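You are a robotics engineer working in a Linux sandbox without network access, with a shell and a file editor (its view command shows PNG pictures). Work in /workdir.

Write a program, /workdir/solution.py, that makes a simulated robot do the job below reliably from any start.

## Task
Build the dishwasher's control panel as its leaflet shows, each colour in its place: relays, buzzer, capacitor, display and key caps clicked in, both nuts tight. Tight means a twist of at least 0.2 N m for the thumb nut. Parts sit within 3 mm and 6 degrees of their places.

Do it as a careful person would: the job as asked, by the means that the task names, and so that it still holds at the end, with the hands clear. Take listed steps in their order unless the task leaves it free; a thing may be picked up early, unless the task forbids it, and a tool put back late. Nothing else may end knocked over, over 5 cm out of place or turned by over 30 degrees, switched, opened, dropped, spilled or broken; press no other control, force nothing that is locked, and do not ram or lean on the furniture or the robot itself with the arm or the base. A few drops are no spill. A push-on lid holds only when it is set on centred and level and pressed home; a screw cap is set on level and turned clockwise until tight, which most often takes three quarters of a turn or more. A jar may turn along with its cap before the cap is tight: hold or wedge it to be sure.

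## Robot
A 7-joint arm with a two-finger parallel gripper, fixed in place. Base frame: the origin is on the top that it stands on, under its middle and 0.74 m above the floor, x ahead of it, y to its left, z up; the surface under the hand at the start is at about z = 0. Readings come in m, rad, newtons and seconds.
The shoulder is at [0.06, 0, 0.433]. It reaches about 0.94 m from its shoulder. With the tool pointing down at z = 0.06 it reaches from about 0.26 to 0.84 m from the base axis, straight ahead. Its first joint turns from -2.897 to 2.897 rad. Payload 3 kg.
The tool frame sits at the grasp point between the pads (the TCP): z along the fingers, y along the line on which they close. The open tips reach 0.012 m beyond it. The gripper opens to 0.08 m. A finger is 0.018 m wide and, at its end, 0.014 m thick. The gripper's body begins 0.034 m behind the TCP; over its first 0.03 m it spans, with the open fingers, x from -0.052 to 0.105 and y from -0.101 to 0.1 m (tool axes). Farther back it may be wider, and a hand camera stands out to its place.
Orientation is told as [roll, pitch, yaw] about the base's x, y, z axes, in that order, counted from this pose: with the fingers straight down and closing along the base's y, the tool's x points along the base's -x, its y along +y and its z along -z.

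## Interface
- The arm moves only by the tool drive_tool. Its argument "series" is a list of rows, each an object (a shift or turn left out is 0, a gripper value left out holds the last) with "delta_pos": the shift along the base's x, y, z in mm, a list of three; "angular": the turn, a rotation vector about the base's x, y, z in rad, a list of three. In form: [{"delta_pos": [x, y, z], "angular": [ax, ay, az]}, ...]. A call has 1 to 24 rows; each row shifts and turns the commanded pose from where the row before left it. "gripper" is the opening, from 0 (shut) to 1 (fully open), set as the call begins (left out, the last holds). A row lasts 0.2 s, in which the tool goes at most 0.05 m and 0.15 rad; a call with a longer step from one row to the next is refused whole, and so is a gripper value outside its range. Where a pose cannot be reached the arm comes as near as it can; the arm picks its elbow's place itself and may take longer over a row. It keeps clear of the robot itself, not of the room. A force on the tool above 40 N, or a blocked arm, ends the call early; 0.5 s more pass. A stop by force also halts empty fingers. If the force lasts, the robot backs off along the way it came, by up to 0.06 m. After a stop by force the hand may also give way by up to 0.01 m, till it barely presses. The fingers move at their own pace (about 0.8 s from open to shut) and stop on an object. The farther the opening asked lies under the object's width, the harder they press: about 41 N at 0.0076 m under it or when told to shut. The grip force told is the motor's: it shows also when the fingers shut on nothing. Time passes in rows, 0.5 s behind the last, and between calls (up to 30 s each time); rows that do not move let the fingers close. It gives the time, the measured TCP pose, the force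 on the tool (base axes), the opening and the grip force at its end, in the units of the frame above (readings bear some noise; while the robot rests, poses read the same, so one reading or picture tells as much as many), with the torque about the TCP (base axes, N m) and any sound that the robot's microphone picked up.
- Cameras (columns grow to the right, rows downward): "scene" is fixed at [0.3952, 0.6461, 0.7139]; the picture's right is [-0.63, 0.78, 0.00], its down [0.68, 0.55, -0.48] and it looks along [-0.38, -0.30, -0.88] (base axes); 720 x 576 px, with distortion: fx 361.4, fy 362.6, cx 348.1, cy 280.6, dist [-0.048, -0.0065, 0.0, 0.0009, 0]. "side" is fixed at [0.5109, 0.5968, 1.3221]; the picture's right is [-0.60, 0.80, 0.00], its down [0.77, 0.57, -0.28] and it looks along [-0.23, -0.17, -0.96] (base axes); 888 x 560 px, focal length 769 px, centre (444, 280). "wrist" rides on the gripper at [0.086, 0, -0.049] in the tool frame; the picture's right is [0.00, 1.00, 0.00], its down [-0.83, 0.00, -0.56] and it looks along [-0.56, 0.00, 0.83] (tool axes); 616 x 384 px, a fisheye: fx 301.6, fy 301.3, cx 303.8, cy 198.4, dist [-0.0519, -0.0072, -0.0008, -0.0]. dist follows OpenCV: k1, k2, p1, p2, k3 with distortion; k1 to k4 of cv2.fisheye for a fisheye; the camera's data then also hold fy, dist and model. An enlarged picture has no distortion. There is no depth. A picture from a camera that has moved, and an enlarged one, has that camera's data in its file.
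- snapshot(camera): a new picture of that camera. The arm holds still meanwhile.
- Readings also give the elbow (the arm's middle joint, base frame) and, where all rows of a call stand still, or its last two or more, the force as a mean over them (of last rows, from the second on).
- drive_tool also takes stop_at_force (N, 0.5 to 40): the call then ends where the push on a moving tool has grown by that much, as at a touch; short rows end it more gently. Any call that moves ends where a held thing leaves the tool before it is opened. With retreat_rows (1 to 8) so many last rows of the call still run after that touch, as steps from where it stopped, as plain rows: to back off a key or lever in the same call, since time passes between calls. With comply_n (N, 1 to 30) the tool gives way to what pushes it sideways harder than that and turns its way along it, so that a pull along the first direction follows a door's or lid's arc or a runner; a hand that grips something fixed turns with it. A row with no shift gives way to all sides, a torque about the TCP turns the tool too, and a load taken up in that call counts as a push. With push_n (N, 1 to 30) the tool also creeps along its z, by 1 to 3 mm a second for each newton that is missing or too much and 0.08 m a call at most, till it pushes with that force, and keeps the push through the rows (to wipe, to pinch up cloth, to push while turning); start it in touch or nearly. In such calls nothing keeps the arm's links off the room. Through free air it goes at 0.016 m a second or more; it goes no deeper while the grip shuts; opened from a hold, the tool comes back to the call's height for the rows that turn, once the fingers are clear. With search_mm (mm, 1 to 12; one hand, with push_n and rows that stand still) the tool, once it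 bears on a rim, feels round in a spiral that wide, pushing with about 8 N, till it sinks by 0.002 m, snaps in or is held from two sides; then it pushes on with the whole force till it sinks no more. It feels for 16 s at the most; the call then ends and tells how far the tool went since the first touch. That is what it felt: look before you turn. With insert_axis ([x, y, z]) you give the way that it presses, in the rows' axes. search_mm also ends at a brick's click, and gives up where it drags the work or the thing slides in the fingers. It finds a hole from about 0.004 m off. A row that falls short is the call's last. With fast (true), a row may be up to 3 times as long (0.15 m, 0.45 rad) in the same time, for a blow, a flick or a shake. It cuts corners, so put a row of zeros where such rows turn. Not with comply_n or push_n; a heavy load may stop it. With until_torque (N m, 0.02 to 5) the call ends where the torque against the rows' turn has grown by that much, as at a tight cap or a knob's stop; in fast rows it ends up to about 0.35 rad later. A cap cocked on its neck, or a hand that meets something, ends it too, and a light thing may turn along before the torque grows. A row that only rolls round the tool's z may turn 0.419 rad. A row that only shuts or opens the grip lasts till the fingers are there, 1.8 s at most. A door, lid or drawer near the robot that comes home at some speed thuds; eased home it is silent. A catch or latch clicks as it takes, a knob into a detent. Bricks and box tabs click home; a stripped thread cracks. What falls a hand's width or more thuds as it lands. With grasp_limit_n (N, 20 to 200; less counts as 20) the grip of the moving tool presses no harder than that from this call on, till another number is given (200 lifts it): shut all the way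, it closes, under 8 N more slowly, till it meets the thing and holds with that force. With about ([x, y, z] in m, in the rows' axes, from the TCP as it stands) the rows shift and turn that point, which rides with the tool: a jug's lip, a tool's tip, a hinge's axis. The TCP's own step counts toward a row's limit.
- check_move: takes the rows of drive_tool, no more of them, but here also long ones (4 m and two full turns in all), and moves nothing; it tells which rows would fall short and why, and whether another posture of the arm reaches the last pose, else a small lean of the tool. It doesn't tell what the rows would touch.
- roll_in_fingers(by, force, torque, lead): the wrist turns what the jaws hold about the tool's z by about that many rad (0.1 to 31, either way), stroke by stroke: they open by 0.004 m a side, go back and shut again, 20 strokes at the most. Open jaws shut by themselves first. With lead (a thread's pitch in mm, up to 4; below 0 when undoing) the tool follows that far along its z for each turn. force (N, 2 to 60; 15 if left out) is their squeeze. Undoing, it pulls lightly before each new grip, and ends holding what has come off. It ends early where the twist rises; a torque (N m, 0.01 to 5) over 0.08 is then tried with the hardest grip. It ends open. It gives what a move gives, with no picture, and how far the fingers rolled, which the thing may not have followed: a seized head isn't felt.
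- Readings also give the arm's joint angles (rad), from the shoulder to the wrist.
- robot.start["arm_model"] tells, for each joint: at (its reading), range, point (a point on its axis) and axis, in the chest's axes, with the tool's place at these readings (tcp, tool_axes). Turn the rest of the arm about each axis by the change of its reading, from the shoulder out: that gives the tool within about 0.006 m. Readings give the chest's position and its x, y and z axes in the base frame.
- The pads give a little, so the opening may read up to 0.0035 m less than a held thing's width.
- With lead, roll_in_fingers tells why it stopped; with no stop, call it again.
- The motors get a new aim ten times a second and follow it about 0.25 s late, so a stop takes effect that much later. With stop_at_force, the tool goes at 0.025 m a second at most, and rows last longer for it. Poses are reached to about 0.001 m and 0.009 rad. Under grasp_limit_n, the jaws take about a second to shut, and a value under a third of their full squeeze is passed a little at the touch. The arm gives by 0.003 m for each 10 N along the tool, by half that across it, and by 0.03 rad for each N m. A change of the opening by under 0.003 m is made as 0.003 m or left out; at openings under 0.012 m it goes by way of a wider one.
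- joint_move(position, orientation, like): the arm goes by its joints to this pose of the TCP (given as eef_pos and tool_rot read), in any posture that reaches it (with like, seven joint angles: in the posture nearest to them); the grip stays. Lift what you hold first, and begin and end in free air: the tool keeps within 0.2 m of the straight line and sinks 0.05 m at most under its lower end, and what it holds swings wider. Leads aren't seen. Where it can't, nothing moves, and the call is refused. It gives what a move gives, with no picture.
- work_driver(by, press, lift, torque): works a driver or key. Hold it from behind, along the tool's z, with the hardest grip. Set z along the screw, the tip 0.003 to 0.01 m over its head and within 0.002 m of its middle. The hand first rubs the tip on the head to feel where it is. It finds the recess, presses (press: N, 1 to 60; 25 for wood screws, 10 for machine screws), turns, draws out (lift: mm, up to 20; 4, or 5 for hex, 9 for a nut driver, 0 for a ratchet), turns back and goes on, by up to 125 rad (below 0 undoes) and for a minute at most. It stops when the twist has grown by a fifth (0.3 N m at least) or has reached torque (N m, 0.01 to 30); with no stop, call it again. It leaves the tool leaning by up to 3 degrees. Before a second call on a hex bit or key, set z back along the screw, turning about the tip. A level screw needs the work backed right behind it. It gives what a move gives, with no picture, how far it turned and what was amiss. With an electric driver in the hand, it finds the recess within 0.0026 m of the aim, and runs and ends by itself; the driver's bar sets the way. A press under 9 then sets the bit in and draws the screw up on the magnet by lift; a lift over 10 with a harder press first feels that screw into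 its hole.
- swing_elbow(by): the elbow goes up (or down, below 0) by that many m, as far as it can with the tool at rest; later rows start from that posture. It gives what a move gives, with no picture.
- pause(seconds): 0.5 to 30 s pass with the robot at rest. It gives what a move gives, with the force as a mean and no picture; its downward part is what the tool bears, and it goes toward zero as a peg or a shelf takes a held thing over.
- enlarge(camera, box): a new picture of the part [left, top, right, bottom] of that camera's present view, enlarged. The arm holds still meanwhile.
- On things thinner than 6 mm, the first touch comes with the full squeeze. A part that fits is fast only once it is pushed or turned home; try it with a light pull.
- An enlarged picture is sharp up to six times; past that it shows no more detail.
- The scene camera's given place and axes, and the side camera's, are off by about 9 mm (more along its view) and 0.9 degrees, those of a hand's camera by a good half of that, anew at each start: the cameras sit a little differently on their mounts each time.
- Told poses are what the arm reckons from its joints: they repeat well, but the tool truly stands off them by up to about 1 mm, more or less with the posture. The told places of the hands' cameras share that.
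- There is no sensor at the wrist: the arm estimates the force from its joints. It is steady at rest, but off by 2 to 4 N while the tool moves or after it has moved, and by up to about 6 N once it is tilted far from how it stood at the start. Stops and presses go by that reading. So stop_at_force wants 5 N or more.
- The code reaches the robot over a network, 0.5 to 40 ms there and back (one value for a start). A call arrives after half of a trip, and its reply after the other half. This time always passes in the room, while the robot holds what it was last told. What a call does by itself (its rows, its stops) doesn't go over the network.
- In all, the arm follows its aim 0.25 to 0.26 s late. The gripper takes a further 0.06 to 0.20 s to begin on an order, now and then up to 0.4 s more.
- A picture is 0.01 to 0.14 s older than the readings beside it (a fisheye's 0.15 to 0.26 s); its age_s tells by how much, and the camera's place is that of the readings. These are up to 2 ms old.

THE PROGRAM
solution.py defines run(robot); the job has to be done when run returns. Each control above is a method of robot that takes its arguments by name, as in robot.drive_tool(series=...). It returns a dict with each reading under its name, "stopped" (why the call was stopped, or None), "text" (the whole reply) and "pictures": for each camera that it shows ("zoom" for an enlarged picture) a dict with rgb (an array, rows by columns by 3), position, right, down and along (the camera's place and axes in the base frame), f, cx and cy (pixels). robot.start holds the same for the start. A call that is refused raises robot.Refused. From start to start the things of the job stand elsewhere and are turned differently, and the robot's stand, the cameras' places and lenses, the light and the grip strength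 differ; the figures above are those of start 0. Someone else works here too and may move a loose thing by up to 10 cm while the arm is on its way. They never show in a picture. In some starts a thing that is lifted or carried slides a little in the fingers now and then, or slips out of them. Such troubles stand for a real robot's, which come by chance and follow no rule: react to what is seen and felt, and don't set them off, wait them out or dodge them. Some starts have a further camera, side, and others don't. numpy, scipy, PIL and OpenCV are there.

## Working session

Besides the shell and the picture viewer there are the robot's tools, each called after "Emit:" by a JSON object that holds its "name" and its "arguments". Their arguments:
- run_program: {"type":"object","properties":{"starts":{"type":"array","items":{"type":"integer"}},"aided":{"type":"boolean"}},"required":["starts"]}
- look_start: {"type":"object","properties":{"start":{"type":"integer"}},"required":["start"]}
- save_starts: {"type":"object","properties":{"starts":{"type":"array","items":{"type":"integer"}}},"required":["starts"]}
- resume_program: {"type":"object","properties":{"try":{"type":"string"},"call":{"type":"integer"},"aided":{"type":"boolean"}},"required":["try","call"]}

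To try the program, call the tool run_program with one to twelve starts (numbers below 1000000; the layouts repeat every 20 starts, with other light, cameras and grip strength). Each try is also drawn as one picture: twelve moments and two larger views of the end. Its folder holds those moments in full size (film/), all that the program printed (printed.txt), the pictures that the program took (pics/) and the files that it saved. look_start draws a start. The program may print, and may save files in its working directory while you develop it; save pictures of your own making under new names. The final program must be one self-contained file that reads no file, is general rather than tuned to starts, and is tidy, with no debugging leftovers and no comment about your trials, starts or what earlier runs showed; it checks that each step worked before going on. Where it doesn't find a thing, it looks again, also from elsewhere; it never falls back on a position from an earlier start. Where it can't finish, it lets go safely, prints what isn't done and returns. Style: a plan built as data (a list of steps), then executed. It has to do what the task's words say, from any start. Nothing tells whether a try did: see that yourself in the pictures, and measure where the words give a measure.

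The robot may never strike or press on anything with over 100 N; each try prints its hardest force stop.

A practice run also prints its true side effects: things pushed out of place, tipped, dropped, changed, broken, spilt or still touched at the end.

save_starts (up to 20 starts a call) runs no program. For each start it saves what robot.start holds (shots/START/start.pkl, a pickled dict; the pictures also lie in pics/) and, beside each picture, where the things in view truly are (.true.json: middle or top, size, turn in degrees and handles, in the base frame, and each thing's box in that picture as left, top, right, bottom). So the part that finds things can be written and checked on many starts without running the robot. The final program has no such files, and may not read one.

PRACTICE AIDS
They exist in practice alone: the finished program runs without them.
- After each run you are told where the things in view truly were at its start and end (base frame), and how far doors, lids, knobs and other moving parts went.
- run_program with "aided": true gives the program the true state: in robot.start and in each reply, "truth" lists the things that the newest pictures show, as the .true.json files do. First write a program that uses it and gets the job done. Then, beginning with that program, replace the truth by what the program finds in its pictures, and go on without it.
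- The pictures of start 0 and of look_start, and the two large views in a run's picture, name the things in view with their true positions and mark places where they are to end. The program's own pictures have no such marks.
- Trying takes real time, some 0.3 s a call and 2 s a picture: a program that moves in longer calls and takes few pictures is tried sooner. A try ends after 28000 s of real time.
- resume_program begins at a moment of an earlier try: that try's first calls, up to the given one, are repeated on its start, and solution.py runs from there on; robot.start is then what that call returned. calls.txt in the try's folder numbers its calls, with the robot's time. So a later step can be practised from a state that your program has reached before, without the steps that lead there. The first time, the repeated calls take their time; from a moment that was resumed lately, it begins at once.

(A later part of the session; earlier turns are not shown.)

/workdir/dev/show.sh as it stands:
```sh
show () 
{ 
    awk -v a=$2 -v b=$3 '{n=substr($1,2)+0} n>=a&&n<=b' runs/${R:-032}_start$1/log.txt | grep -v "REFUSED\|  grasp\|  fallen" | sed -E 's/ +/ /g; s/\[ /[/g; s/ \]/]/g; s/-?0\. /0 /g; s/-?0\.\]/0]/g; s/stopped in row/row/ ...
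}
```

```bash
cd /workdir && cat src/i_plan.py
```

```text
# ---------------------------------------------------------------- planning grips

LEAST_GAP = 1.2 * MM
JAW_PLAY = 5 * MM
TILTS = np.array([0, 10, -10, 20, -20, -28, 30, 40, 45, 50, 55]) * DEG
PAD = grid(np.arange(-8, 9, 2), np.arange(-7, 12, 2), 0)[:, [X, Z, Y]]


@dataclass
class Stance:
    """A tool pose at the work, the pose from which the tool goes straight there, and the posture at that."""
    cost: float
    tool: np.ndarray
    hover: np.ndarray
    q: np.ndarray


@dataclass
class Transfer:
    """A grip of some width, as the tool's pose in the part's axes, with where it is taken and let go."""
    grasp: np.ndarray
    width: float
    pick: Stance
    place: Stance

    @property
    def goal(self):
        return self.place.tool @ inverse(self.grasp)


@dataclass
class Rake:
    """A stroke along the table with the fingers opened so far, which begins behind a part or on top of it."""
    start: Stance
    opening: float
    stroke: np.ndarray
    on_top: bool


def levelled(pose):
    """The pose with its axes renamed so that z is the one that points most upward."""
    up = np.argmax(abs(pose[Z, :3]))
    x, z = pose[:3, (up + 1) % 3], pose[:3, up] * np.sign(pose[Z, up])
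    renamed = pose.copy()
    renamed[:3, :3] = np.array([x, np.cross(z, x), z]).T
    return renamed


def settled(kind, pose):
    """The pose in which a part comes to rest that is let go on the table at this pose."""
    flat = levelled(pose)
    return kind.grounded(shift(*pose[:3, 3]) @ turn(Z, heading(flat)) @ inverse(flat) @ pose)


def grasps(part, askew):
    """Tool poses at which the pads hold the part, with their widths and costs.

    askew allows a rough grip; in a socket, where the part cannot turn, only one from corner to corner.
    """
    kind, grip = part.kind, part.kind.grip.at(part.pose)
    base = levelled(grip.poses[0])
    standing = kind.round and upright(part.pose)
    points = carry(inverse(base) @ part.pose, kind.held_points)
    top = carry(inverse(base), grip.corners()[0])[:, Z].max()
    tools, widths, costs = [], [], []
    for yaw in np.arange(0, 360, 30 if standing else 90 if not askew else 45 if part.aloft() else 22.5):
        length, width, _ = np.ptp(carry(turn(Z, -yaw * DEG), points), axis=0)
        if width > 0.06:
            continue
        along = np.arange(-5, 6) * max(length / 14, 2.5 * MM)
        along, height, tilt = (v.ravel() for v in np.meshgrid(along, top + np.arange(-8, 13, 1.5) * MM, TILTS))
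        tool = base @ turn(Z, yaw * DEG) @ shift(along, 0, height) @ turn(Y, tilt) @ DOWN
        pads = carry(inverse(grip.poses[0]) @ tool, PAD)
        touch = (abs(pads) < grip.halves[0]).all(-1)
        area = touch.sum(1)
        aside = norm((pads * touch[..., None]).sum(1)[:, :2]) / np.maximum(area, 1)
        good = (area >= (8 if kind.round else 18)) & (aside < (1 * MM if kind.round else 0.3 * length))
        tools.append(tool[good])
        widths.append(np.full(good.sum(), width))
        costs.append((1.2 * abs(tilt) + 1.5 * (1 - area / max(area.max(), 1)) + 3 * aside / length + abs(along) * 10
                      + (0 if standing else 1.5 * bool(yaw % 90)))[good])
    return np.concatenate(tools), np.concatenate(widths), np.concatenate(costs)


def squared(kind, grasp, gap):
    """The grasp after the part has turned flat against the pads, which stand so far apart."""
    axis = np.argmin(abs(np.ptp(kind.held_points, axis=0) - gap - 0.001) - 0.004 * abs(grasp[:3, Y]))
    spin = Rotation.align_vectors([np.copysign(np.eye(3)[axis], grasp[:3, Y])], [grasp[:3, Y]])[0]
    return nudge([0, 0, 0, *spin.as_rotvec()]) @ grasp


def crowding(gaps):
    return np.where(gaps > LEAST_GAP, 1.5 * np.maximum(1 - gaps / 0.007, 0) ** 2, np.inf)


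class Planner:
    """Finds grips and postures that suit both ends of a move."""

    def __init__(self, scene, arm):
        self.scene, self.arm = scene, arm
        self.barred, self.shunned = [], []
        self.postures = {}
        self.daring = 0.0
        self.chance = np.random.default_rng(0)

    def body(self, opening):
        """The hand, taken as slimmer than its boxes when nothing else has worked."""
        return hand(opening).grown(-self.daring)

    def is_barred(self, tool):
        return any(norm(way) < 0.015 and norm(spin) < 0.15 for way, spin in (between(tool, bad) for bad in self.barred))

    def stance(self, tool, body, obstacles, ways):
        """The first of the ways by which the body gets to this pose, as a stance, or None."""
        key = (*np.rint(tool[:3, 3] / 0.015), *np.rint(tool[:3, :2] * 20).ravel())
        for rank, way in enumerate(ways):
            hover = shift(*way) @ tool
            if (self.postures.get((rank, *key), True) and not self.is_barred(tool) and not self.is_barred(hover)
                    and body.clearance(blend(hover, tool, np.arange(6) / 6), obstacles, 0.003).min() > LEAST_GAP):
                found = self.postures[(rank, *key)] = best_posture([hover, tool], obstacles, self.arm.q)
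                if found:
                    return Stance(found[0] + 0.1 * rank, tool, hover, found[1][0])
        return None

    def best_stance(self, tools, costs, body, obstacles, ways, limit=np.inf):
        """The cheapest stance at one of the tool poses; ways gives the ways for a pose."""
        costs = np.where(within_reach(tools), costs + crowding(body.clearance(tools, obstacles, 0.007)), np.inf)
        for bad in self.shunned:
            costs += 2 * (norm(tools[:, :3, 3] - bad[:3, 3]) < 0.02) * (tools[:, :3, X] @ bad[:3, X] > 0.7)
        best = None
        for k in np.argsort(costs)[:40]:
            if not costs[k] + 0.6 < limit:
                break
            found = self.stance(tools[k], body, obstacles, ways(tools[k]))
            if found and found.cost + costs[k] < limit:
                found.cost = limit = found.cost + costs[k]
                best = found
        return best

    @staticmethod
    def ways_in(tool):
        back, out = -tool[:3, Z], outward(tool[:3, 3])
        return [0.035 * UP, 0.035 * back, 0.025 * (UP + out), 0.018 * UP, 0.02 * back, 0.012 * UP + 0.025 * out]

    def transfer(self, part, goals, goal_costs, ways=None, askew=False, without=()):
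        """The cheapest way to take the part to one of the goals in one grip, or None."""
        self.postures = {}
        obstacles = self.scene.obstacles(part, *without) + TABLE
        around = obstacles if part.kind.small else obstacles + part.boxes()
        tools, widths, costs = grasps(part, askew)
        crowded = np.where(within_reach(tools), 0, np.inf)
        for width in np.unique(widths):
            crowded[widths == width] += crowding(self.body(width + JAW_PLAY).clearance(tools[widths == width], around, 0.007))
        best, limit, tried = None, np.inf, 0
        lift_outs = np.outer((0.035, 0.024) if part.kind.small else (0.05,), UP)
        for k in np.argsort(costs + crowded):
            if not costs[k] + crowded[k] + 1.5 < limit or tried > (12 if best else 150):
                break
            body, grasp = self.body(widths[k] + JAW_PLAY), inverse(part.pose) @ tools[k]
            places = goals @ grasp
            able = places[:, Z, Z] < -0.45
            able[able] = body.clearance(places[able], obstacles, 0.002) > LEAST_GAP
            if not able.any():
                continue
            known = len(self.postures)
            pick = self.stance(tools[k], body, around, lift_outs if part.aloft() else self.ways_in(tools[k]))
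            if pick:
                spent = costs[k] + crowded[k] + pick.cost
                place = self.best_stance(places[able], goal_costs[able], body, obstacles, ways or self.ways_in, limit - spent)
                if place:
                    best, limit = Transfer(grasp, widths[k], pick, place), spent + place.cost
            tried += bool(best) or len(self.postures) > known
        return best

    def to_seat(self, part, lifts, rises, without=()):
        """A transfer that ends over the part's seat, by one of the lifts short of it."""
        if part.pose[Z, Z] < 0.9:
            return None
        spins = turn(Z, np.arange(part.kind.spins) * 2 * np.pi / part.kind.spins)
        seat = self.side_step(part) @ self.scene.panel @ part.seat
        goals = np.concatenate([seat @ shift(z=lift) @ spins for lift in lifts])
        costs = np.repeat(0.5 * np.arange(len(lifts)), len(spins))
        return self.transfer(part, goals, costs, lambda tool: np.outer(rises, UP), without=without)

    def side_step(self, part):
        """The least shift from over its seat at which a large part passes the edge of the robot's stand."""
        if part.kind.small:
            return np.eye(4)
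        steps = shift(*(grid(np.arange(-8, 9, 4), np.arange(-8, 9, 4), 0) @ self.scene.panel[:3, :3].T).T)
        gaps = part.kind.shape.boxes.clearance(steps @ self.scene.panel @ shift(z=0.072), STAND, 0.005)
        return steps[np.argmax(gaps - 0.1 * norm(steps[:, :3, 3]))]

    def turning(self, part, centre):
        """The stance that begins the longest free clockwise stroke about an upright, and the stroke's angle."""
        body, obstacles = self.body(2 * part.kind.shape.boxes.halves[0, X] + 0.008), self.scene.obstacles(part)
        tools = shift(*centre) @ turn(Z, -np.arange(72) * 10 * DEG) @ DOWN
        free = body.clearance(tools, obstacles, 0.005) > 2 * MM
        for count in (16, 12, 9, 7, 5, 3):
            stances = []
            for k in range(0, 36, 1 + count // 6):
                hover = shift(z=0.025) @ tools[k]
                if free[k:k + count + 1].all() and not self.is_barred(tools[k]):
                    found = best_posture([hover, *tools[[k, k + count // 2, k + count]]], obstacles, self.arm.q)
                    if found:
                        stances.append(Stance(found[0], tools[k], hover, found[1][0]))
            if stances:
                return min(stances, key=lambda stance: stance.cost), count * 10 * DEG
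        raise Trouble(f'there is no room to turn the {part.name}')

    def table_goals(self, part, lies, lie_costs):
        """Poses and costs for the part on the open spots, turned as in one of the lies, at any heading."""
        goals, costs = [], []
        for rank, spot in enumerate(self.scene.open_spots(part)):
            for lie, cost in zip(lies, lie_costs):
                poses = turn(Z, np.arange(12) * np.pi / 6) @ shift(*-lie[:3, 3]) @ lie
                goals += list(part.kind.grounded(shift(*spot) @ poses))
                costs += [0.15 * rank + cost] * len(poses)
        return np.reshape(goals, (-1, 4, 4)), np.array(costs)

    def unloading(self, part, grasp, width, lie):
        """A stance at which the held part can be put down, turned as in the lie."""
        self.postures = {}
        goals, costs = self.table_goals(part, [lie], [0.0])
        obstacles = self.scene.obstacles(part) + TABLE
        return self.best_stance(goals @ grasp, costs, self.body(width + JAW_PLAY), obstacles, self.ways_in)

    def to_stand(self, part, without=()):
        """A transfer that stands the part up, or lays it down if it stands on its head."""
        pose = settled(part.kind, part.pose)
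        level = levelled(pose)
        sizes = np.ptp(carry(inverse(level) @ pose, part.kind.points), axis=0)
        lies, costs = [], []
        for axis, sign in itertools.product((X, Y), (1, -1)):
            rolled = lambda angle: level @ turn(axis, sign * angle * DEG) @ inverse(level) @ pose
            top = rolled(90)[Z, Z]
            if top > 0.7 or top < -0.7 and part.ends_alike() or pose[Z, Z] < -0.7:
                shortfalls = np.array((7, 20, 32) if sizes[Z] > 0.9 * sizes[1 - axis] else (2, 7, 13))
                lies += list(rolled(90 - shortfalls))
                costs += list(shortfalls / shortfalls[-1])
        return self.transfer(part, *self.table_goals(part, lies, costs), without=without)

    def aside(self, part, without=()):
        """A transfer that only moves the part to where there is room."""
        goals = self.table_goals(part, [settled(part.kind, part.pose)], [0.0])
        return self.transfer(part, *goals, askew=part.kind.small, without=without)

    def rakes(self, part):
        """Ways to draw the part along the table with a fingertip behind it or on top of it, the best first."""
        base, small = levelled(part.kind.grip.at(part.pose).poses[0]), part.kind.small
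        room, obstacles = self.scene.room(), self.scene.obstacles() + TABLE
        yaw, slant, length, quarter, tilt, roll, depth, aside = self.chance.uniform(
            (0, -0.35, 0.025, 0, TILTS.min(), -0.55, 0.005, -0.006), (4, 0.35, 0.11, 4, TILTS.max(), 0.55, 0.01, 0.006),
            (40000 if self.daring else 4000, 8)).T
        on_top = (np.arange(len(yaw)) % 3 > 0) & small
        roll[::2] = 0
        faces = base @ turn(Z, (yaw if small else np.floor(yaw)) * np.pi / 2)
        strokes = (faces @ turn(Z, slant))[:, :3, X] * length[:, None]
        eases = self.scene.ease(base[:3, 3] + np.vstack([np.zeros(3), strokes]), STAND + self.scene.stand_up())
        rolling = norm(np.cross(strokes, part.pose[:3, Z])) / length * (part.kind.round and not upright(part.pose))
        costs = (abs(tilt) + 2 * abs(roll) + abs(slant) + 15 * length - 40 * (eases[1:] - eases[0]) + (1 + 3 * on_top) * rolling
                 + np.where(on_top, 100 * abs(aside) - 1.5, 0.5 * (quarter % 2 > 1) - 150 * depth))
        leans = turn(Z, np.where(on_top, quarter, np.floor(quarter)) * np.pi / 2) @ turn(Y, tilt) @ turn(X, roll) @ DOWN
        local = carry(inverse(faces), carry(part.pose, part.kind.held_points[::3 if part.kind.round else 1]))
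        narrow, found = 0 if small else 15, []
        for half, sides in ((narrow, (-narrow - 14, narrow + 14)), (40, (40, 54)), (40, (-54, -40))):
            tips = carry(leans, np.vstack([grid((-9, 9), sides, z) for z in (12, 2)]))
            behind = np.c_[local[..., X].min(1) - tips[..., X].max(1) - 4 * MM, -tips[..., Y].mean(1),
                           local[..., Z].max(1) - tips[..., Z].min(1) - depth]
            lowest = np.exp(-tips[..., Z:] / (0.5 * MM))
            above = np.c_[aside, 0 * aside, local[..., Z].max(1) + 3 * MM] - (tips * lowest).sum(1) / lowest.sum(1)
            tools = faces @ shift(*np.where(on_top[:, None], above, behind).T) @ leans
            able, body = np.nonzero(within_reach(tools))[0], self.body(2 * half * MM)
            for share in np.linspace(0, 1, 6):
                moves = shift(*share * strokes[able].T)
                sunk = shift(z=-4 * MM * on_top[able] * bool(share)) @ moves @ tools[able]
                able = able[(body.clearance(sunk, room if share else obstacles, 0.002) > LEAST_GAP)
                            & (part.boxes().clearance(moves, room, 0.002) > -0.001)]
            found += [(costs[k] + half / 40, k, tools[k], 2 * half * MM) for k in able if eases[k + 1] > eases[0]]
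        self.postures = {}
        for _, k, tool, opening in sorted(found, key=lambda rake: rake[0])[:150]:
            start = self.stance(tool, self.body(opening), obstacles, self.ways_in(tool))
            if start and follow(start.q, shift(*strokes[k]) @ tool) is not None:
                yield Rake(start, opening, strokes[k], on_top[k])
```

```bash
cd /workdir && . dev/show.sh; R=032 show 43 695 716 260; echo; R=032 show 43 985 1002 260; echo; R=028 show 41 312 330 260; echo; grep -h -A1 -B1 " STOP " runs/*/log.txt | grep -B2 -E "^c[0-9]+ +feel" | grep -v "^--" | sed -E 's/ +/ /g' | cut -c1-150; echo; grep -hE "^c[0-9]+ +feel" runs/0[34]*/log.txt | wc -l; grep -hE "^c[0-9]+ +feel" runs/0[34]*/log.txt | awk '{print $3,$4,$5,$6}' | sort | uniq -c
```

```text
c701 press [0.1 -0.2 -1.1]mm [0 0 -0.2]deg [-0.3 0.3 12.7]
c703 clicked white key cap False [('white key cap', [0.151, -0.161, 0.047], 45.0, 180)]
c703 TROUBLE the white key cap does not click in this way round 1117s
c710 grip white key cap 0.02 0.02129 [0 0.5 0.9]mm [0 0.1 -0.2]deg
c711 STOP drive_tool row 3: F passed its limit at 129 N (the readings [1.1 1.7 2.9]
c711 HEARD drive_tool pop
c711 TROUBLE the white key cap slipped out of the fingers 1126s

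c988 press [-0.1 -0.5 -1.]mm [0.1 0.2 0]deg [-0.4 0 12.9]
c990 clicked white key cap False [('white key cap', [0.151, -0.162, 0.047], 45.0, 180)]
c990 TROUBLE the white key cap does not click in this way round 2124s
c997 grip white key cap 0.02 0.02129 [0.2 0.6 0.4]mm [0.2 0.1 -0.2]deg
c998 STOP drive_tool row 3: F passed its limit at 126 N (the readings [0 -1.3 0.4]
c998 TROUBLE the white key cap slipped out of the fingers 2133s

c317 #26 in hand display 0.7957 [0.1 0.2 0.6]mm [0 0 0]deg
c319 lower display 0 row 15: t [-0.1 -0.4 4.3]mm [0 0 -0.1]deg [-0.8 -0.4 0.1]
c320 STOP drive_tool row 3: F passed its limit at 40 N (the readings a [1.8 -1.2 2.7]
c320 feel F passed its limit at [1.8 -1.2 2.7]
c321 lower display 0 [-0.4 2.3 0.3]mm [-0.7 -0.5 3.8]deg [1.7 0.1 4.3]
c322 STOP drive_tool row 3: F passed its limit at 95 N (the readings a [2. -1.5 -3.]
c322 feel F passed its limit at [2. -1.5 -3.]
c322 down [-3.2 4. 0.1]mm [-0.8 0 4.5]deg
c330 STOP drive_tool row 11: F passed its limit at 45 N (the readings [0.2 0.1 -0.4]
c330 press row 11: F passed its limit at [0.2 -0.3 0.5]mm [0.1 0 0]deg [0.2 0.1 -0.4]

c89 down 0 [-0. 0.3 1. ]mm [-0.1 -0.1 -0.1]deg [ 1.3 -0.8 -0.2] False
c90 STOP drive_tool stopped in row 3: it sank and bears again, or is held from two sides; the comman [-0.4 1.2 1.6]
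c90 feel ft_force: [-0.4, 1.2, 1.6] | mean force: [-0.03, -2.54, 8.72] | wrist_torque: [-0.33, -0.21, -0.04] | joints allow a turn about the tool's z 
c135 down 0 [0.1 0.8 0.4]mm [ 0. -0.1 -0. ]deg [0.5 0.6 0.3] False
c136 STOP drive_tool stopped in row 3: it sank and bears again, or is held from two sides; the comman [ 0.2 0.3 -1.9]
c136 feel ft_force: [0.2, 0.3, -1.9] | mean force: [0.23, -2.18, 10.17] | wrist_torque: [-0.07, -0.19, -0.04] | joints allow a turn about the tool's z
c160 down 0 [ 0.1 -0.1 0.5]mm [ 0.1 -0.1 0.3]deg [0. 2.4 0. ] False
c161 STOP drive_tool stopped in row 3: it sank and bears again, or is held from two sides; the comman [ 1.4 -1.3 2.7]
c161 feel ft_force: [1.4, -1.3, 2.7] | mean force: [0.07, -0.69, 10.43] | wrist_torque: [-0.06, -0.01, 0.11] | joints allow a turn about the tool's z 
c297 down 3.469e-18 [-0.2 0.3 2.1]mm [-0. 0.1 0.2]deg [ 0.4 -1.2 2.9] False
c298 STOP drive_tool stopped in row 3: it sank and bears again, or is held from two sides; the comman [-0.6 -1.1 2.5]
c298 feel ft_force: [-0.6, -1.1, 2.5] | mean force: [0.15, -1.75, 8.42] | wrist_torque: [-0.18, -0.03, -0.11] | joints allow a turn about the tool's z
c80 down 3.469e-18 [0.2 0.2 1. ]mm [-0.2 -0.2 -0.1]deg [1.8 0.6 1.8] False
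c81 STOP drive_tool stopped in row 3: it sank and bears again, or is held from two sides; the comman [ 0.9 -0.4 1.4]
c81 feel ft_force: [0.9, -0.4, 1.4] | mean force: [0.67, 0.2, 9.05] | wrist_torque: [-0.02, 0.03, -0.15] | joints allow a turn about the tool's z of: 
c103 down 0 [-0.6 0.2 1.2]mm [ 0. -0.1 0.2]deg [ 1.2 -0.6 -0.2] False
c104 STOP drive_tool stopped in row 3: it sank and bears again, or is held from two sides; the comman [ 1.2 1.8 -2.6]
c104 feel ft_force: [1.2, 1.8, -2.6] | mean force: [-0.15, -1.19, 8.42] | wrist_torque: [-0.02, 0.04, -0.15] | joints allow a turn about the tool's z 
c130 down 0 [0.5 0.3 1.1]mm [ 0.2 0.1 -0. ]deg [ 0. -0.4 0.8] False
c131 STOP drive_tool stopped in row 3: it sank and bears again, or is held from two sides; the comman [-0.2 2.2 2.4]
c131 feel ft_force: [-0.2, 2.2, 2.4] | mean force: [-1.11, 0.05, 9.88] | wrist_torque: [-0.55, -0.01, 0.04] | joints allow a turn about the tool's z o
c173 down 0 stopped in row 18: t [-0. 0.3 4. ]mm [ 0.2 0. -0.2]deg [ 1.4 0.4 -0.5] False
c174 STOP drive_tool stopped in row 3: it sank and bears again, or is held from two sides; the comman [ 0.4 -9.6 27.3]
c174 feel ft_force: [0.4, -9.6, 27.3] | mean force: [1.27, -1.06, 8.11] | wrist_torque: [-0.18, -0.14, -0.04] | joints allow a turn about the tool's z
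c238 down -3.469e-18 [0.3 0.4 1. ]mm [-0.1 0. -0. ]deg [ 0.7 -0.3 0.1] False
c239 STOP drive_tool stopped in row 3: it sank and bears again, or is held from two sides; the comman [ 1.8 0.4 -1.6]
c239 feel ft_force: [1.8, 0.4, -1.6] | mean force: [0.46, -1.4, 10.36] | wrist_torque: [0.07, 0.14, 0.07] | joints allow a turn about the tool's z of:
c260 down 0 stopped in row 18: t [-0.1 0.1 1.7]mm [ 0.1 0.1 -0.1]deg [ 1.6 -0.5 2. ] False
c261 STOP drive_tool stopped in row 3: it sank and bears again, or is held from two sides; the comman [ 0.1 -2.1 4.9]
c261 feel ft_force: [0.1, -2.1, 4.9] | mean force: [0.22, -0.1, 9.4] | wrist_torque: [0.05, 0.13, 0.01] | joints allow a turn about the tool's z of: [
c306 down stopped in row 9: th [0.7 0.5 8.3]mm [0.1 0.1 0.1]deg [2.4 0.3 1.1]
c307 STOP drive_tool stopped in row 3: it sank and bears again, or is held from two sides; the comman [ 1.9 0. -1. ]
c307 feel ft_force: [1.9, 0.0, -1.0] | mean force: [2.25, 1.15, 6.63] | wrist_torque: [-0.02, 0.12, -0.08] | joints allow a turn about the tool's z of
c330 down stopped in row 10: t [ 0.7 -0.1 5.7]mm [-0.1 0.1 -0.1]deg [ 0.8 -0.7 -0.2]
c331 STOP drive_tool stopped in row 3: it sank and bears again, or is held from two sides; the comman [-0.2 0.1 -0.3]
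c331 feel ft_force: [-0.2, 0.1, -0.3] | mean force: [1.05, 0.17, 6.83] | wrist_torque: [0.1, -0.07, 0.1] | joints allow a turn about the tool's z of: 
c419 down 0.008 stopped in row 16: t [ 0.3 -0.2 17.3]mm [ 0. -0.1 0. ]deg [ 1.3 -0.5 -0.5] False
c420 STOP drive_tool stopped in row 3: it sank and bears again, or is held from two sides; the comman [0.9 0.3 0.2]
c420 feel ft_force: [0.9, 0.3, 0.2] | mean force: [1.37, -1.59, 8.06] | wrist_torque: [0.02, -0.14, -0.06] | joints allow a turn about the tool's z of
c319 lower display 0 stopped in row 15: t [-0.1 -0.4 4.3]mm [ 0. -0. -0.1]deg [-0.8 -0.4 0.1]
c320 STOP drive_tool stopped in row 3: the force on the tool passed its limit at 40 N (the readings a [ 1.8 -1.2 2.7]
c320 feel the force on the tool passed its limit at [ 1.8 -1.2 2.7]
c321 lower display 0 [-0.4 2.3 0.3]mm [-0.7 -0.5 3.8]deg [1.7 0.1 4.3]
c322 STOP drive_tool stopped in row 3: the force on the tool passed its limit at 95 N (the readings a [ 2. -1.5 -3. ]
c322 feel the force on the tool passed its limit at [ 2. -1.5 -3. ]
c774 lower red key cap 0.008 stopped in row 13: t [ 0. 0.2 15.8]mm [ 0.2 -0. 0.3]deg [-0.3 -1.1 3.2]
c775 STOP drive_tool stopped in row 3: the force on the tool passed its limit at 40 N (the readings a [1.7 0.2 2.2]
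c775 feel the force on the tool passed its limit at [1.7 0.2 2.2]
c191 lower capacitor 0.003 [0. 0. 2.4]mm [-0.1 -0.2 -0.1]deg [ 2.4 1.2 -0.5]
c192 STOP drive_tool stopped in row 3: the force on the tool passed its limit at 40 N (the readings a [2.6 1.7 0.9]
c192 feel the force on the tool passed its limit at [2.6 1.7 0.9]
c188 lower capacitor 0.003 [ 0.5 -0.3 2.9]mm [-0.2 -0.3 0.2]deg [ 1.9 0. -0.1]
c189 STOP drive_tool stopped in row 3: the force on the tool passed its limit at 40 N (the readings a [-0.8 0.2 -1.2]
c189 feel the force on the tool passed its limit at [-0.8 0.2 -1.2]
c199 lower capacitor 0.003 [-0.1 -0.3 2.3]mm [-0.1 0.3 -0.2]deg [-0.5 0.3 0.5]
c200 STOP drive_tool stopped in row 3: the force on the tool passed its limit at 40 N (the readings a [-0.5 -0.1 -0.4]
c200 feel the force on the tool passed its limit at [-0.5 -0.1 -0.4]
c735 lower left nut 0.003 stopped in row 9: th [ 0.4 -0.4 11.6]mm [-0.1 -0.1 -0. ]deg [-0.8 2.9 0. ]
c736 STOP drive_tool stopped in row 3: the held thing left the tool; the commanded pose is now the me [-0.2 1.9 -0.8]
c736 feel the held thing left the tool; the commande [-0.2 1.9 -0.8]
c255 lower capacitor 0.003 [-1. -1.5 1.9]mm [ 0.1 0. -0. ]deg [-0.3 -0.5 0.7]
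c256 STOP drive_tool stopped in row 3: the force on the tool passed its limit at 40 N (the readings a [-0.2 -0.8 1.3]
c256 feel the force on the tool passed its limit at [-0.2 -0.8 1.3]
c165 lower orange relay 0 stopped in row 15: t [ 0.2 -0.2 1.3]mm [ 0. 0. -0.2]deg [ 0.6 -1.5 3.1]
c166 STOP drive_tool stopped in row 3: the force on the tool passed its limit at 40 N (the readings a [ 0.5 -2.2 -0.2]
c166 feel the force on the tool passed its limit at [ 0.5 -2.2 -0.2]
c334 lower capacitor 0.003 stopped in row 14: t [-0.4 -0.2 7.4]mm [-0.1 -0.1 0.1]deg [-0.5 0.2 -1. ]
c335 STOP drive_tool stopped in row 3: the force on the tool passed its limit at 40 N (the readings are from after the stop); the commanded pose is no
c335 feel the force on the tool passed its limit at [-1. -0.3 -1.4]
c219 lower buzzer 0.003 stopped in row 15: t [0.2 0.3 4.1]mm [0.2 0. 0.2]deg [ 0.9 -0.2 -1.1]
c220 STOP drive_tool stopped in row 3: the force on the tool passed its limit at 42 N (the readings are from after the stop); the commanded pose is no
c220 feel the force on the tool passed its limit at [0.1 1.6 1.9]
c1591 lower purple key cap 0.008 stopped in row 13: t [ 0.3 -0.3 16.2]mm [ 0.2 -0.1 0.1]deg [-0.5 -0.1 0.4]
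c1592 STOP drive_tool stopped in row 3: the arm was blocked (arm near the robot's body); the commanded pose is now the measured one [ 0. 1.6 -0.3]
c1592 feel the arm was blocked (arm near the robot's [ 0. 1.6 -0.3]
c88 lower black relay 0.003 stopped in row 4: th [ 0.3 -0.7 6.4]mm [-0. -0. 0.1]deg [0.9 1. 1.2]
c89 STOP drive_tool stopped in row 3: the force on the tool passed its limit at 68 N (the readings are from after the stop); the commanded pose is now
c89 feel the force on the tool passed its limit at -4.3 False [ 0.5 -0.7 -0.3]

631
      1 -10 False [ 0.7
      1 -10.7 False [0.3 0.6
      1 -10.8 False [ 0.7
      1 -11.2 False [-1.7 -2.3
      1 -11.3 False [-0.9 2.
      1 -11.7 False [ 0.3
      1 -12 False [-2.4 -4.9
      1 -43.4 False [-5.8 -4.9
      1 -7.1 False [-2. 1.
      1 -7.9 False [-0.7 1.
      1 -8.1 False [0.4 0.7
      1 -8.4 False [-0.1 1.7
      1 -8.5 False [-1.1 0.6
      1 [ 0. 0.7 12.8]
      1 [ 0.1 0.9 -0.7]
      1 [ 0.3 -0.3 0.1]
      1 [ 0.3 -1. 0.3]
      1 [ 0.3 1. -0.8]
      1 [ 0.3 2. -0.2]
      1 [ 0.4 -0.5 8.6]
      1 [ 0.4 -1.6 -0.3]
      1 [ 0.4 0.2 -0.1]
      1 [ 0.4 1.7 -0.1]
      1 [ 0.5 0.9 -2.2]
      1 [ 0.6 -0.7 1.4]
      1 [ 0.8 -0.1 -0.4]
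      1 [ 0.8 -0.1 0.8]
      1 [ 0.8 0.8 -0.1]
      1 [ 1. -0.4 0.8]
      1 [ 1. -0.6 0.7]
      1 [ 1.1 -0.1 1.1]
      1 [ 1.1 -0.2 1.2]
      1 [ 1.1 1.6 -0.1]
      1 [ 1.2 -0.3 1.3]
      1 [ 1.2 -0.8 0.6]
      1 [ 1.2 -1.2 6.4]
      1 [ 1.3 -0.8 1.5]
      1 [ 1.5 -0.1 0.6]
      1 [ 1.5 1.7 -3.7]
      1 [ 1.7 1.4 -1.
      1 [ 1.9 -0.5 0.2]
      1 [ 1.9 0. -1.7]
      1 [ 1.9 1.4 -0.3]
      1 [ 2. -2.8 0.
      1 [ 3.2 -0.3 8.
      1 [ 4.3 -8.9 11.2]
      1 [-0.1 1.1 0.5] 
      1 [-0.1 2.3 1.8] 
      1 [-0.2 -4.8 10.6] 
      1 [-0.2 0. -0.9] 
      1 [-0.2 1.4 0.4] 
      1 [-0.3 0.9 1.6] 
      1 [-0.4 -0.3 -1.4] 
      1 [-0.4 0.2 1.7] 
      1 [-0.4 0.7 0.8] 
      1 [-0.4 1.4 0. ]
      1 [-0.5 -0.2 2.6] 
      1 [-0.5 0.2 2. ]
      1 [-0.5 0.9 -0.6] 
      1 [-0.5 0.9 -0.7] 
      1 [-0.6 -0.4 0. ]
      1 [-0.6 0.2 0.7] 
      1 [-0.6 0.3 -0.3] 
      1 [-0.6 0.3 1.2] 
      1 [-0.7 -0.6 1. ]
      1 [-0.7 0.3 -0.4] 
      1 [-0.7 0.3 1.5] 
      1 [-0.7 0.7 1.5] 
      1 [-0.7 1.4 -0.5] 
      1 [-0.8 -0.3 -0.5] 
      1 [-0.8 -0.4 6.4] 
      1 [-0.8 0.2 0.9] 
      1 [-0.8 1.2 2.6] 
      1 [-0.8 1.3 1.4] 
      1 [-0.8 1.5 -0.3] 
      1 [-0.9 -0.6 1.2] 
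      1 [-0.9 -0.9 1.1] 
      1 [-0.9 -1.4 -0.3] 
      1 [-0.9 0.2 0.4] 
      1 [-0.9 0.3 0.7] 
      1 [-0.9 0.3 1.1] 
      1 [-0.9 0.9 0.3] 
      1 [-0.9 0.9 0.7] 
      1 [-0.9 1. 0. ]
      1 [-1. -0.3 1. ]
      1 [-1. -2.6 -1.7] 
      1 [-1. 1.2 -0.1] 
      1 [-1.1 -1.8 -0.1] 
      1 [-1.1 1.3 4.2] 
      1 [-1.2 -0.2 1. ]
      1 [-1.2 -2.3 6.8] 
      1 [-1.2 0.2 2. ]
      1 [-1.3 -2.3 6.6] 
      1 [-1.3 3.7 7.9] 
      1 [-1.4 -1.4 0.4] 
      1 [-1.5 -3.4 7.6] 
      1 [-1.5 0.5 2.1] 
      1 [-1.7 -1.3 8.4] 
      1 [-1.7 1.6 -0.6] 
      1 [-1.8 -0.3 1.9] 
      1 [-1.8 1.1 -0.7] 
      1 [-1.9 -0.3 -1.4] 
      1 [-2.3 1.3 0.3] 
      1 [-2.6 -1.7 7.9] 
      1 [-2.8 -2. -0.2] 
      1 [-3.7 2. 7.2] 
      1 [-5.6 0.6 0.8] 
      1 [0. 0.3 1.1] 
      1 [0. 1.9 0.1] 
      1 [0.1 0.2 1.4] 
      1 [0.2 0.5 0.4] 
      1 [0.2 0.6 1.6] 
      1 [0.2 1. 1. ]
      1 [0.4 0.2 0.8] 
      1 [0.5 0.3 1. ]
      1 [0.5 0.4 1.2] 
      1 [0.5 0.7 0.5] 
      1 [0.5 1.4 1.4] 
      1 [0.6 1. 1.6] 
      1 [0.8 0.3 0.4] 
      1 [0.8 0.6 0.3] 
      1 [0.8 0.6 0.8] 
      1 [0.8 1.6 1. ]
      1 [0.9 0.1 0.7] 
      1 [0.9 0.6 0.3] 
      1 [1. 0.4 1.1] 
      1 [1. 0.7 1.3] 
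      1 [1.1 0.5 0.5] 
      1 [1.1 0.5 0.7] 
      1 [1.2 1.4 0.3] 
      1 [1.4 0.9 0.4] 
      1 [1.4 1.8 1.6] 
      1 [1.5 0. 1.3] 
      1 [1.6 0.5 0.3] 
      1 [1.6 0.6 0.7] 
      1 [1.7 0.5 1.3] 
      1 [1.7 0.8 0.9] 
      1 [1.8 1.3 1.5] 
      1 [1.8 1.9 0.6] 
      1 [1.9 1.3 0.4] 
      1 [2. 1.3 7.6] 
      1 [2. 1.4 0.8] 
      1 [2. 2.3 0.3] 
      1 [2.2 1.5 1.1] 
      1 [2.3 2.2 1.4] 
      1 [2.8 1.5 0.8] 
      1 [3. 1.5 0.1] 
      1 [3.3 0.5 2.3] 
    456 it sank and bears
      1 the arm was blocked
     25 the force on the
      1 the held thing left
```

```bash
cd /workdir && cat src/d_arm.py; cat src/z_main.py
```

```text
# ---------------------------------------------------------------- moving the arm

def rows_along(poses):
    rows = []
    for a, b in zip(poses, poses[1:]):
        step, spin = between(a, b)
        rows.append({'delta_pos': (step / MM).tolist(), 'angular': spin.tolist()})
    return rows


def rows_between(start, goal, step, spin_step=0.135):
    way, spin = between(start, goal)
    count = int(np.ceil(max(np.clip(norm(way) / step, 1, 24), norm(way) / 0.045, norm(spin) / spin_step)))
    return rows_along(blend(start, goal, np.linspace(0, 1, count + 1)))


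def still(count):
    return [{'delta_pos': [0.0, 0.0, 0.0]}] * count


class Arm:
    """The robot's controls in terms of poses, with the commanded pose kept as `aim`."""

    def __init__(self, robot):
        self.robot = robot
        self.snapped = False
        self.read(robot.start)
        self.aim = self.pose

    def read(self, reply):
        roll, pitch, yaw = reply['tool_rot']
        self.pose = shift(*reply['eef_pos']) @ turn(Z, yaw) @ turn(Y, pitch) @ turn(X, roll) @ DOWN
        self.q = np.array(reply['joint angles'])
        self.gap = reply['finger_gap']
        self.force = np.array(reply['ft_force'])
        self.stopped = reply['stopped'] or ''
        self.snapped |= any(line.startswith('heard') and 'snap' in line for line in reply['text'].splitlines())

    def call(self, control, **arguments):
        try:
            reply = getattr(self.robot, control)(**arguments)
        except self.robot.Refused as refusal:
            raise Blocked(f'{control} was refused: {refusal}') from None
        if 'eef_pos' in reply:
            self.read(reply)
        return reply

    def swing(self, q):
        """Goes by the joints to the posture q, or as far toward it as is granted; tells whether it got there."""
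        for share in (1, 0.5, 0.25, 0.12):
            posture = self.q + share * (q - self.q)
            goal = tool_pose(posture)
            angles = Rotation.from_matrix((goal @ DOWN)[:3, :3]).as_euler('xyz')
            try:
                self.call('joint_move', position=goal[:3, 3].tolist(), orientation=angles.tolist(), like=posture.tolist())
            except Blocked:
                note('REFUSED', share, np.round(self.q, 3).tolist(), np.round(q, 3).tolist())
                continue
            self.aim = self.pose if self.stopped else goal
            return share == 1
        raise Blocked('the arm finds no way')

    def slide(self, goal, step=0.02, spin_step=0.135, **options):
        """Goes straight to the goal; tells whether it went the whole way."""
        self.call('drive_tool', series=rows_between(self.aim, goal, step, spin_step), **options)
        self.aim = self.pose if self.stopped else goal
        return not self.stopped

    def can_slide(self, *goals):
        rows = rows_along([self.aim, *goals])
        return 'fall short' not in self.call('check_move', series=rows)['text']

    def jaws(self, opening):
        self.call('drive_tool', series=still(1), gripper=float(np.clip(opening / 0.08, 0, 1)))


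# ---------------------------------------------------------------- the job

def seat(x, y, z):
    return shift(x * MM, y * MM, z * MM)


PLAN = [
    (Fitter.lower_onto_studs, 'circuit board', BOARD, 'green', seat(0, 0, 18)),
    *((Fitter.click_in, f'{colour} relay', RELAY, colour, seat(*place, 31))
      for colour, place in zip(('black', 'blue', 'orange'), RELAYS)),
    (Fitter.click_in, 'buzzer', BUZZER, 'black', seat(46, 21, 28.5)),
    (Fitter.click_in, 'capacitor', CAPACITOR, 'red', seat(83, 21, 31)),
    (Fitter.click_in, 'display', DISPLAY, 'black', seat(*WINDOW, 32.5)),
    (Fitter.lower_onto_studs, 'fascia', FASCIA, 'white', seat(0, 0, 24)),
    *((Fitter.screw_on, f'{side} nut', NUT, 'yellow', seat(*place, 57.5)) for side, place in zip(('left', 'right'), STUDS)),
    *((Fitter.click_in, f'{colour} key cap', KEY_CAP, colour, seat(*place, 47.3))
      for colour, place in zip(('red', 'white', 'yellow', 'purple', 'green'), KEYS)),
]
ATTEMPTS = 24


def attempt(fitter, action, *arguments):
    """Tries an action till it works; tells whether it did."""
    for _ in range(ATTEMPTS):
        try:
            fitter.recover()
            action(fitter, *arguments)
            return True
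        except Trouble as trouble:
            print(f'Setback: {trouble}.')
    return False


def run(robot):
    parts = [Part(*step[1:]) for step in PLAN]
    fitter = Fitter(robot, parts)
    start_notes(fitter)
    if attempt(fitter, Fitter.survey):
        after_survey(fitter)
        for (action, *_), part in zip(PLAN, parts):
            part.mounted = attempt(fitter, action, part)
            if not part.mounted:
                break
    attempt(fitter, Fitter.withdraw)
    missing = [part.name for part in parts if not part.mounted]
    print('Not mounted: ' + ', '.join(missing) if missing else 'The control panel is built.')
```

```bash
cd /workdir && grep -lE "feel.* -43\.4" runs/*/log.txt; f=$(grep -lE "feel.* -43\.4" runs/*/log.txt | head -1); grep -E -B8 -A8 "feel.* -43\.4" $f | sed -E 's/ +/ /g' | cut -c1-170; echo; cmp solution.py runs/044_start183/solution.py && echo same-as-tested; for s in $(seq 172 183); do echo "$s: $(tail -1 runs/044_start$s/printed.txt | cut -c1-120)"; done
```

```text
runs/043_start145/log.txt
c71 #4 refit circuit board 0.7524 [ 1.8 -0.9 -0.1]mm [ 0. -0. 0.4]deg
c75 grip circuit board 0.0275 0.028 [-0.2 -0.2 0.2]mm [ 0.1 -0. 0.1]deg
c81 grasp 0 0.6873 [-0. 0.3 -0. ]mm [-0.2 -0.1 0. ]deg
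c81 grasp 0.05 0.6752 [-0. 0.3 -0. ]mm [-0.2 -0.1 0. ]deg
c81 grasp 0.1 0.6775 [-0.1 0.4 0. ]mm [-0.2 -0.2 0. ]deg
c81 #5 in hand circuit board 0.6873 [-0. 0.3 -0. ]mm [-0.2 -0.1 0. ]deg
c84 low [ 0.1 0.2 48.6]mm [ 0.2 -0.1 0. ]deg
c85 lower circuit board 0.003 stopped in row 5: th [ 0.7 0.8 43.6]mm [ 0. -0.1 -0.3]deg [-0.2 -2.7 3.8]
c86 feel -43.4 False [-5.8 -4.9 9.5]
c87 lower circuit board 0.003 [-1. 0.6 0.2]mm [ 0.6 -0.2 0.8]deg [-5.6 -3.9 11.3]
c91 #6 seated circuit board 0.7781 [-0.3 0.6 0.4]mm [-0.2 -0.4 0.2]deg
c97 #7 refit black relay 1.004 [-0. 0.1 0. ]mm [ 0. -0. -0.1]deg
c101 grip black relay 0.0192 0.02 [-0.1 -0.2 -0.2]mm [-0. -0.2 -0.3]deg
c111 grasp 0 0.8066 [-0. -0.5 -0.1]mm [-0. -0. -0.]deg
c111 grasp 0.1 0.8125 [-0.1 -0.5 -0. ]mm [-0. -0. -0.]deg
c111 grasp 0.2 0.7841 [-0.2 -0.5 0.1]mm [-0. -0.4 -0. ]deg
c111 #8 in hand black relay 0.8066 [-0. -0.5 -0.1]mm [-0. -0. -0.]deg

same-as-tested
172: The control panel is built.
173: Not mounted: capacitor, display, fascia, left nut, right nut, red key cap, white key cap, yellow key cap, purple key cap
174: The control panel is built.
175: The control panel is built.
176: The control panel is built.
177: The control panel is built.
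178: The control panel is built.
179: The control panel is built.
180: The control panel is built.
181: The control panel is built.
182: The control panel is built.
183: The control panel is built.
```

```bash
cd /workdir && . dev/show.sh; grep -n "could not be brought" runs/045_start176/log.txt | cut -c1-120; grep -E "capacitor" runs/045_start176/log.txt | grep -v "  grasp" | sed -E 's/ +/ /g' | cut -c1-140 | head -70
```

```text
85:c286  TROUBLE Setback: the capacitor could not be brought to its seat. 333s
c25 sight capacitor 0.8755 [536.6 680.2 7.1] [0. 1. 0.]
c211 #13 refit capacitor 0.8869 [-0.5 -0.6 0.1]mm [-0. -0. -0.7]deg
c215 rake capacitor True 0 [-39.2 -21.6 -0. ] [-39. -20.5 0.4]mm [0. 0.1 0.2]deg [-2.7 0.1 0.4]
c220 #14 sight capacitor 0.7947 [536.8 680.5 7.1] [-0. 1. -0.]
c228 #15 refit capacitor 0.854 [-0.1 -1.1 0.2]mm [ 0. 0. -0.4]deg
c232 rake capacitor True 0.08 [-37.3 20.7 0. ] [-37.6 21.2 0.7]mm [-0. -0.1 -0. ]deg [-0.3 0.1 -2.1]
c240 #16 sight capacitor 0.7929 [534.8 683.5 7.1] [0. 1. 0.]
c248 #17 refit capacitor 0.8495 [-0.9 -0.9 0.2]mm [0. 0. 1.2]deg
c252 rake capacitor True 0.08 [-100. 27.7 -0. ] [-101.2 28.5 0.6]mm [-0.2 0.2 0.4]deg [ 1.8 -3.1 3.7]
c257 #18 sight capacitor 0.7761 [531.6 685.5 7.2] [0. 1. 0.]
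c263 #19 refit capacitor 0.7837 [-0. -0.8 0.2]mm [ 0. -0. 0.8]deg
c267 rake capacitor True 0.08 [-90.8 18.3 -0. ] [-89.2 18.7 1.4]mm [ 0. -0.2 -0. ]deg [ 1.7 -2.6 4.8]
c272 #20 sight capacitor 0.7676 [531.8 685.9 7.2] [0. 1. 0.]
c281 #21 refit capacitor 0.8602 [-0.4 -1.1 0.2]mm [ 0. 0. -0.]deg
c285 rake capacitor True 0.08 [-58.5 29.5 -0. ] [-59.1 29.1 0.1]mm [0. 0. 0.]deg [ 0.4 -0.4 -0.7]
c286 TROUBLE Setback: the capacitor could not be brought to its seat. 333s
c291 #22 sight capacitor 0.8359 [531. 685. 7.1] [-0. 1. 0.]
c299 #23 refit capacitor 0.8442 [-0.4 -1.1 0.2]mm [-0. 0. 0.1]deg
c303 rake capacitor True 0.08 [-74.5 -2.3 -0. ] [-73.8 -1.9 -0.4]mm [0.1 0. 0.1]deg [ 0.1 -0.2 -1.6]
c311 #24 sight capacitor 0.77 [497.5 681.5 7.2] [0. 1. 0.]
c316 #25 refit capacitor 0.9372 [ 1.4 -0.6 0.3]mm [ 0. -0. -0.4]deg
c320 grip capacitor 0.0125 0.014 [ 0. -0.2 0.2]mm [ 0. -0.2 0.1]deg
c343 #26 in hand capacitor 0.9028 [0. 0.7 0.3]mm [0. 0. 0.]deg
c344 set down capacitor stopped in row 18: t [ 0.1 0.2 -0. ]mm [-0.2 -0. -0.2]deg 0
c353 #27 refit capacitor 0.8448 [2.4 2.1 0.7]mm [ 0. -0. -0.1]deg
c357 grip capacitor 0.0129 0.014 [0.2 0.2 0.3]mm [ 0.2 0.1 -0.1]deg
c372 #28 in hand capacitor 0.7411 [ 1.8 0.6 -0.8]mm [0. 4.5 0. ]deg
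c373 set down capacitor [ 0.5 -0.3 0.8]mm [ 0.3 0.1 -0.2]deg 8
c383 #29 sight capacitor 0.7325 [ 67.7 537.3 10.6] [ 0. -0. 1.]
c383 #30 refit capacitor 0.7325 [ 3.6 -3.6 0.1]mm [0. 0. 0.]deg
c387 grip capacitor 0.0129 0.01397 [ 0.4 -0.6 0.7]mm [-0.1 -0. -0. ]deg
c405 #31 in hand capacitor 0.7331 [ 1.7 -0.8 -0.9]mm [0. 0. 0.]deg
c407 lower capacitor 3.469e-18 stopped in row 15: t [-0.6 -0.1 2.6]mm [ 0.1 0. -0.1]deg [-0.1 -0.8 -0.6]
c418 clicked capacitor True 
```

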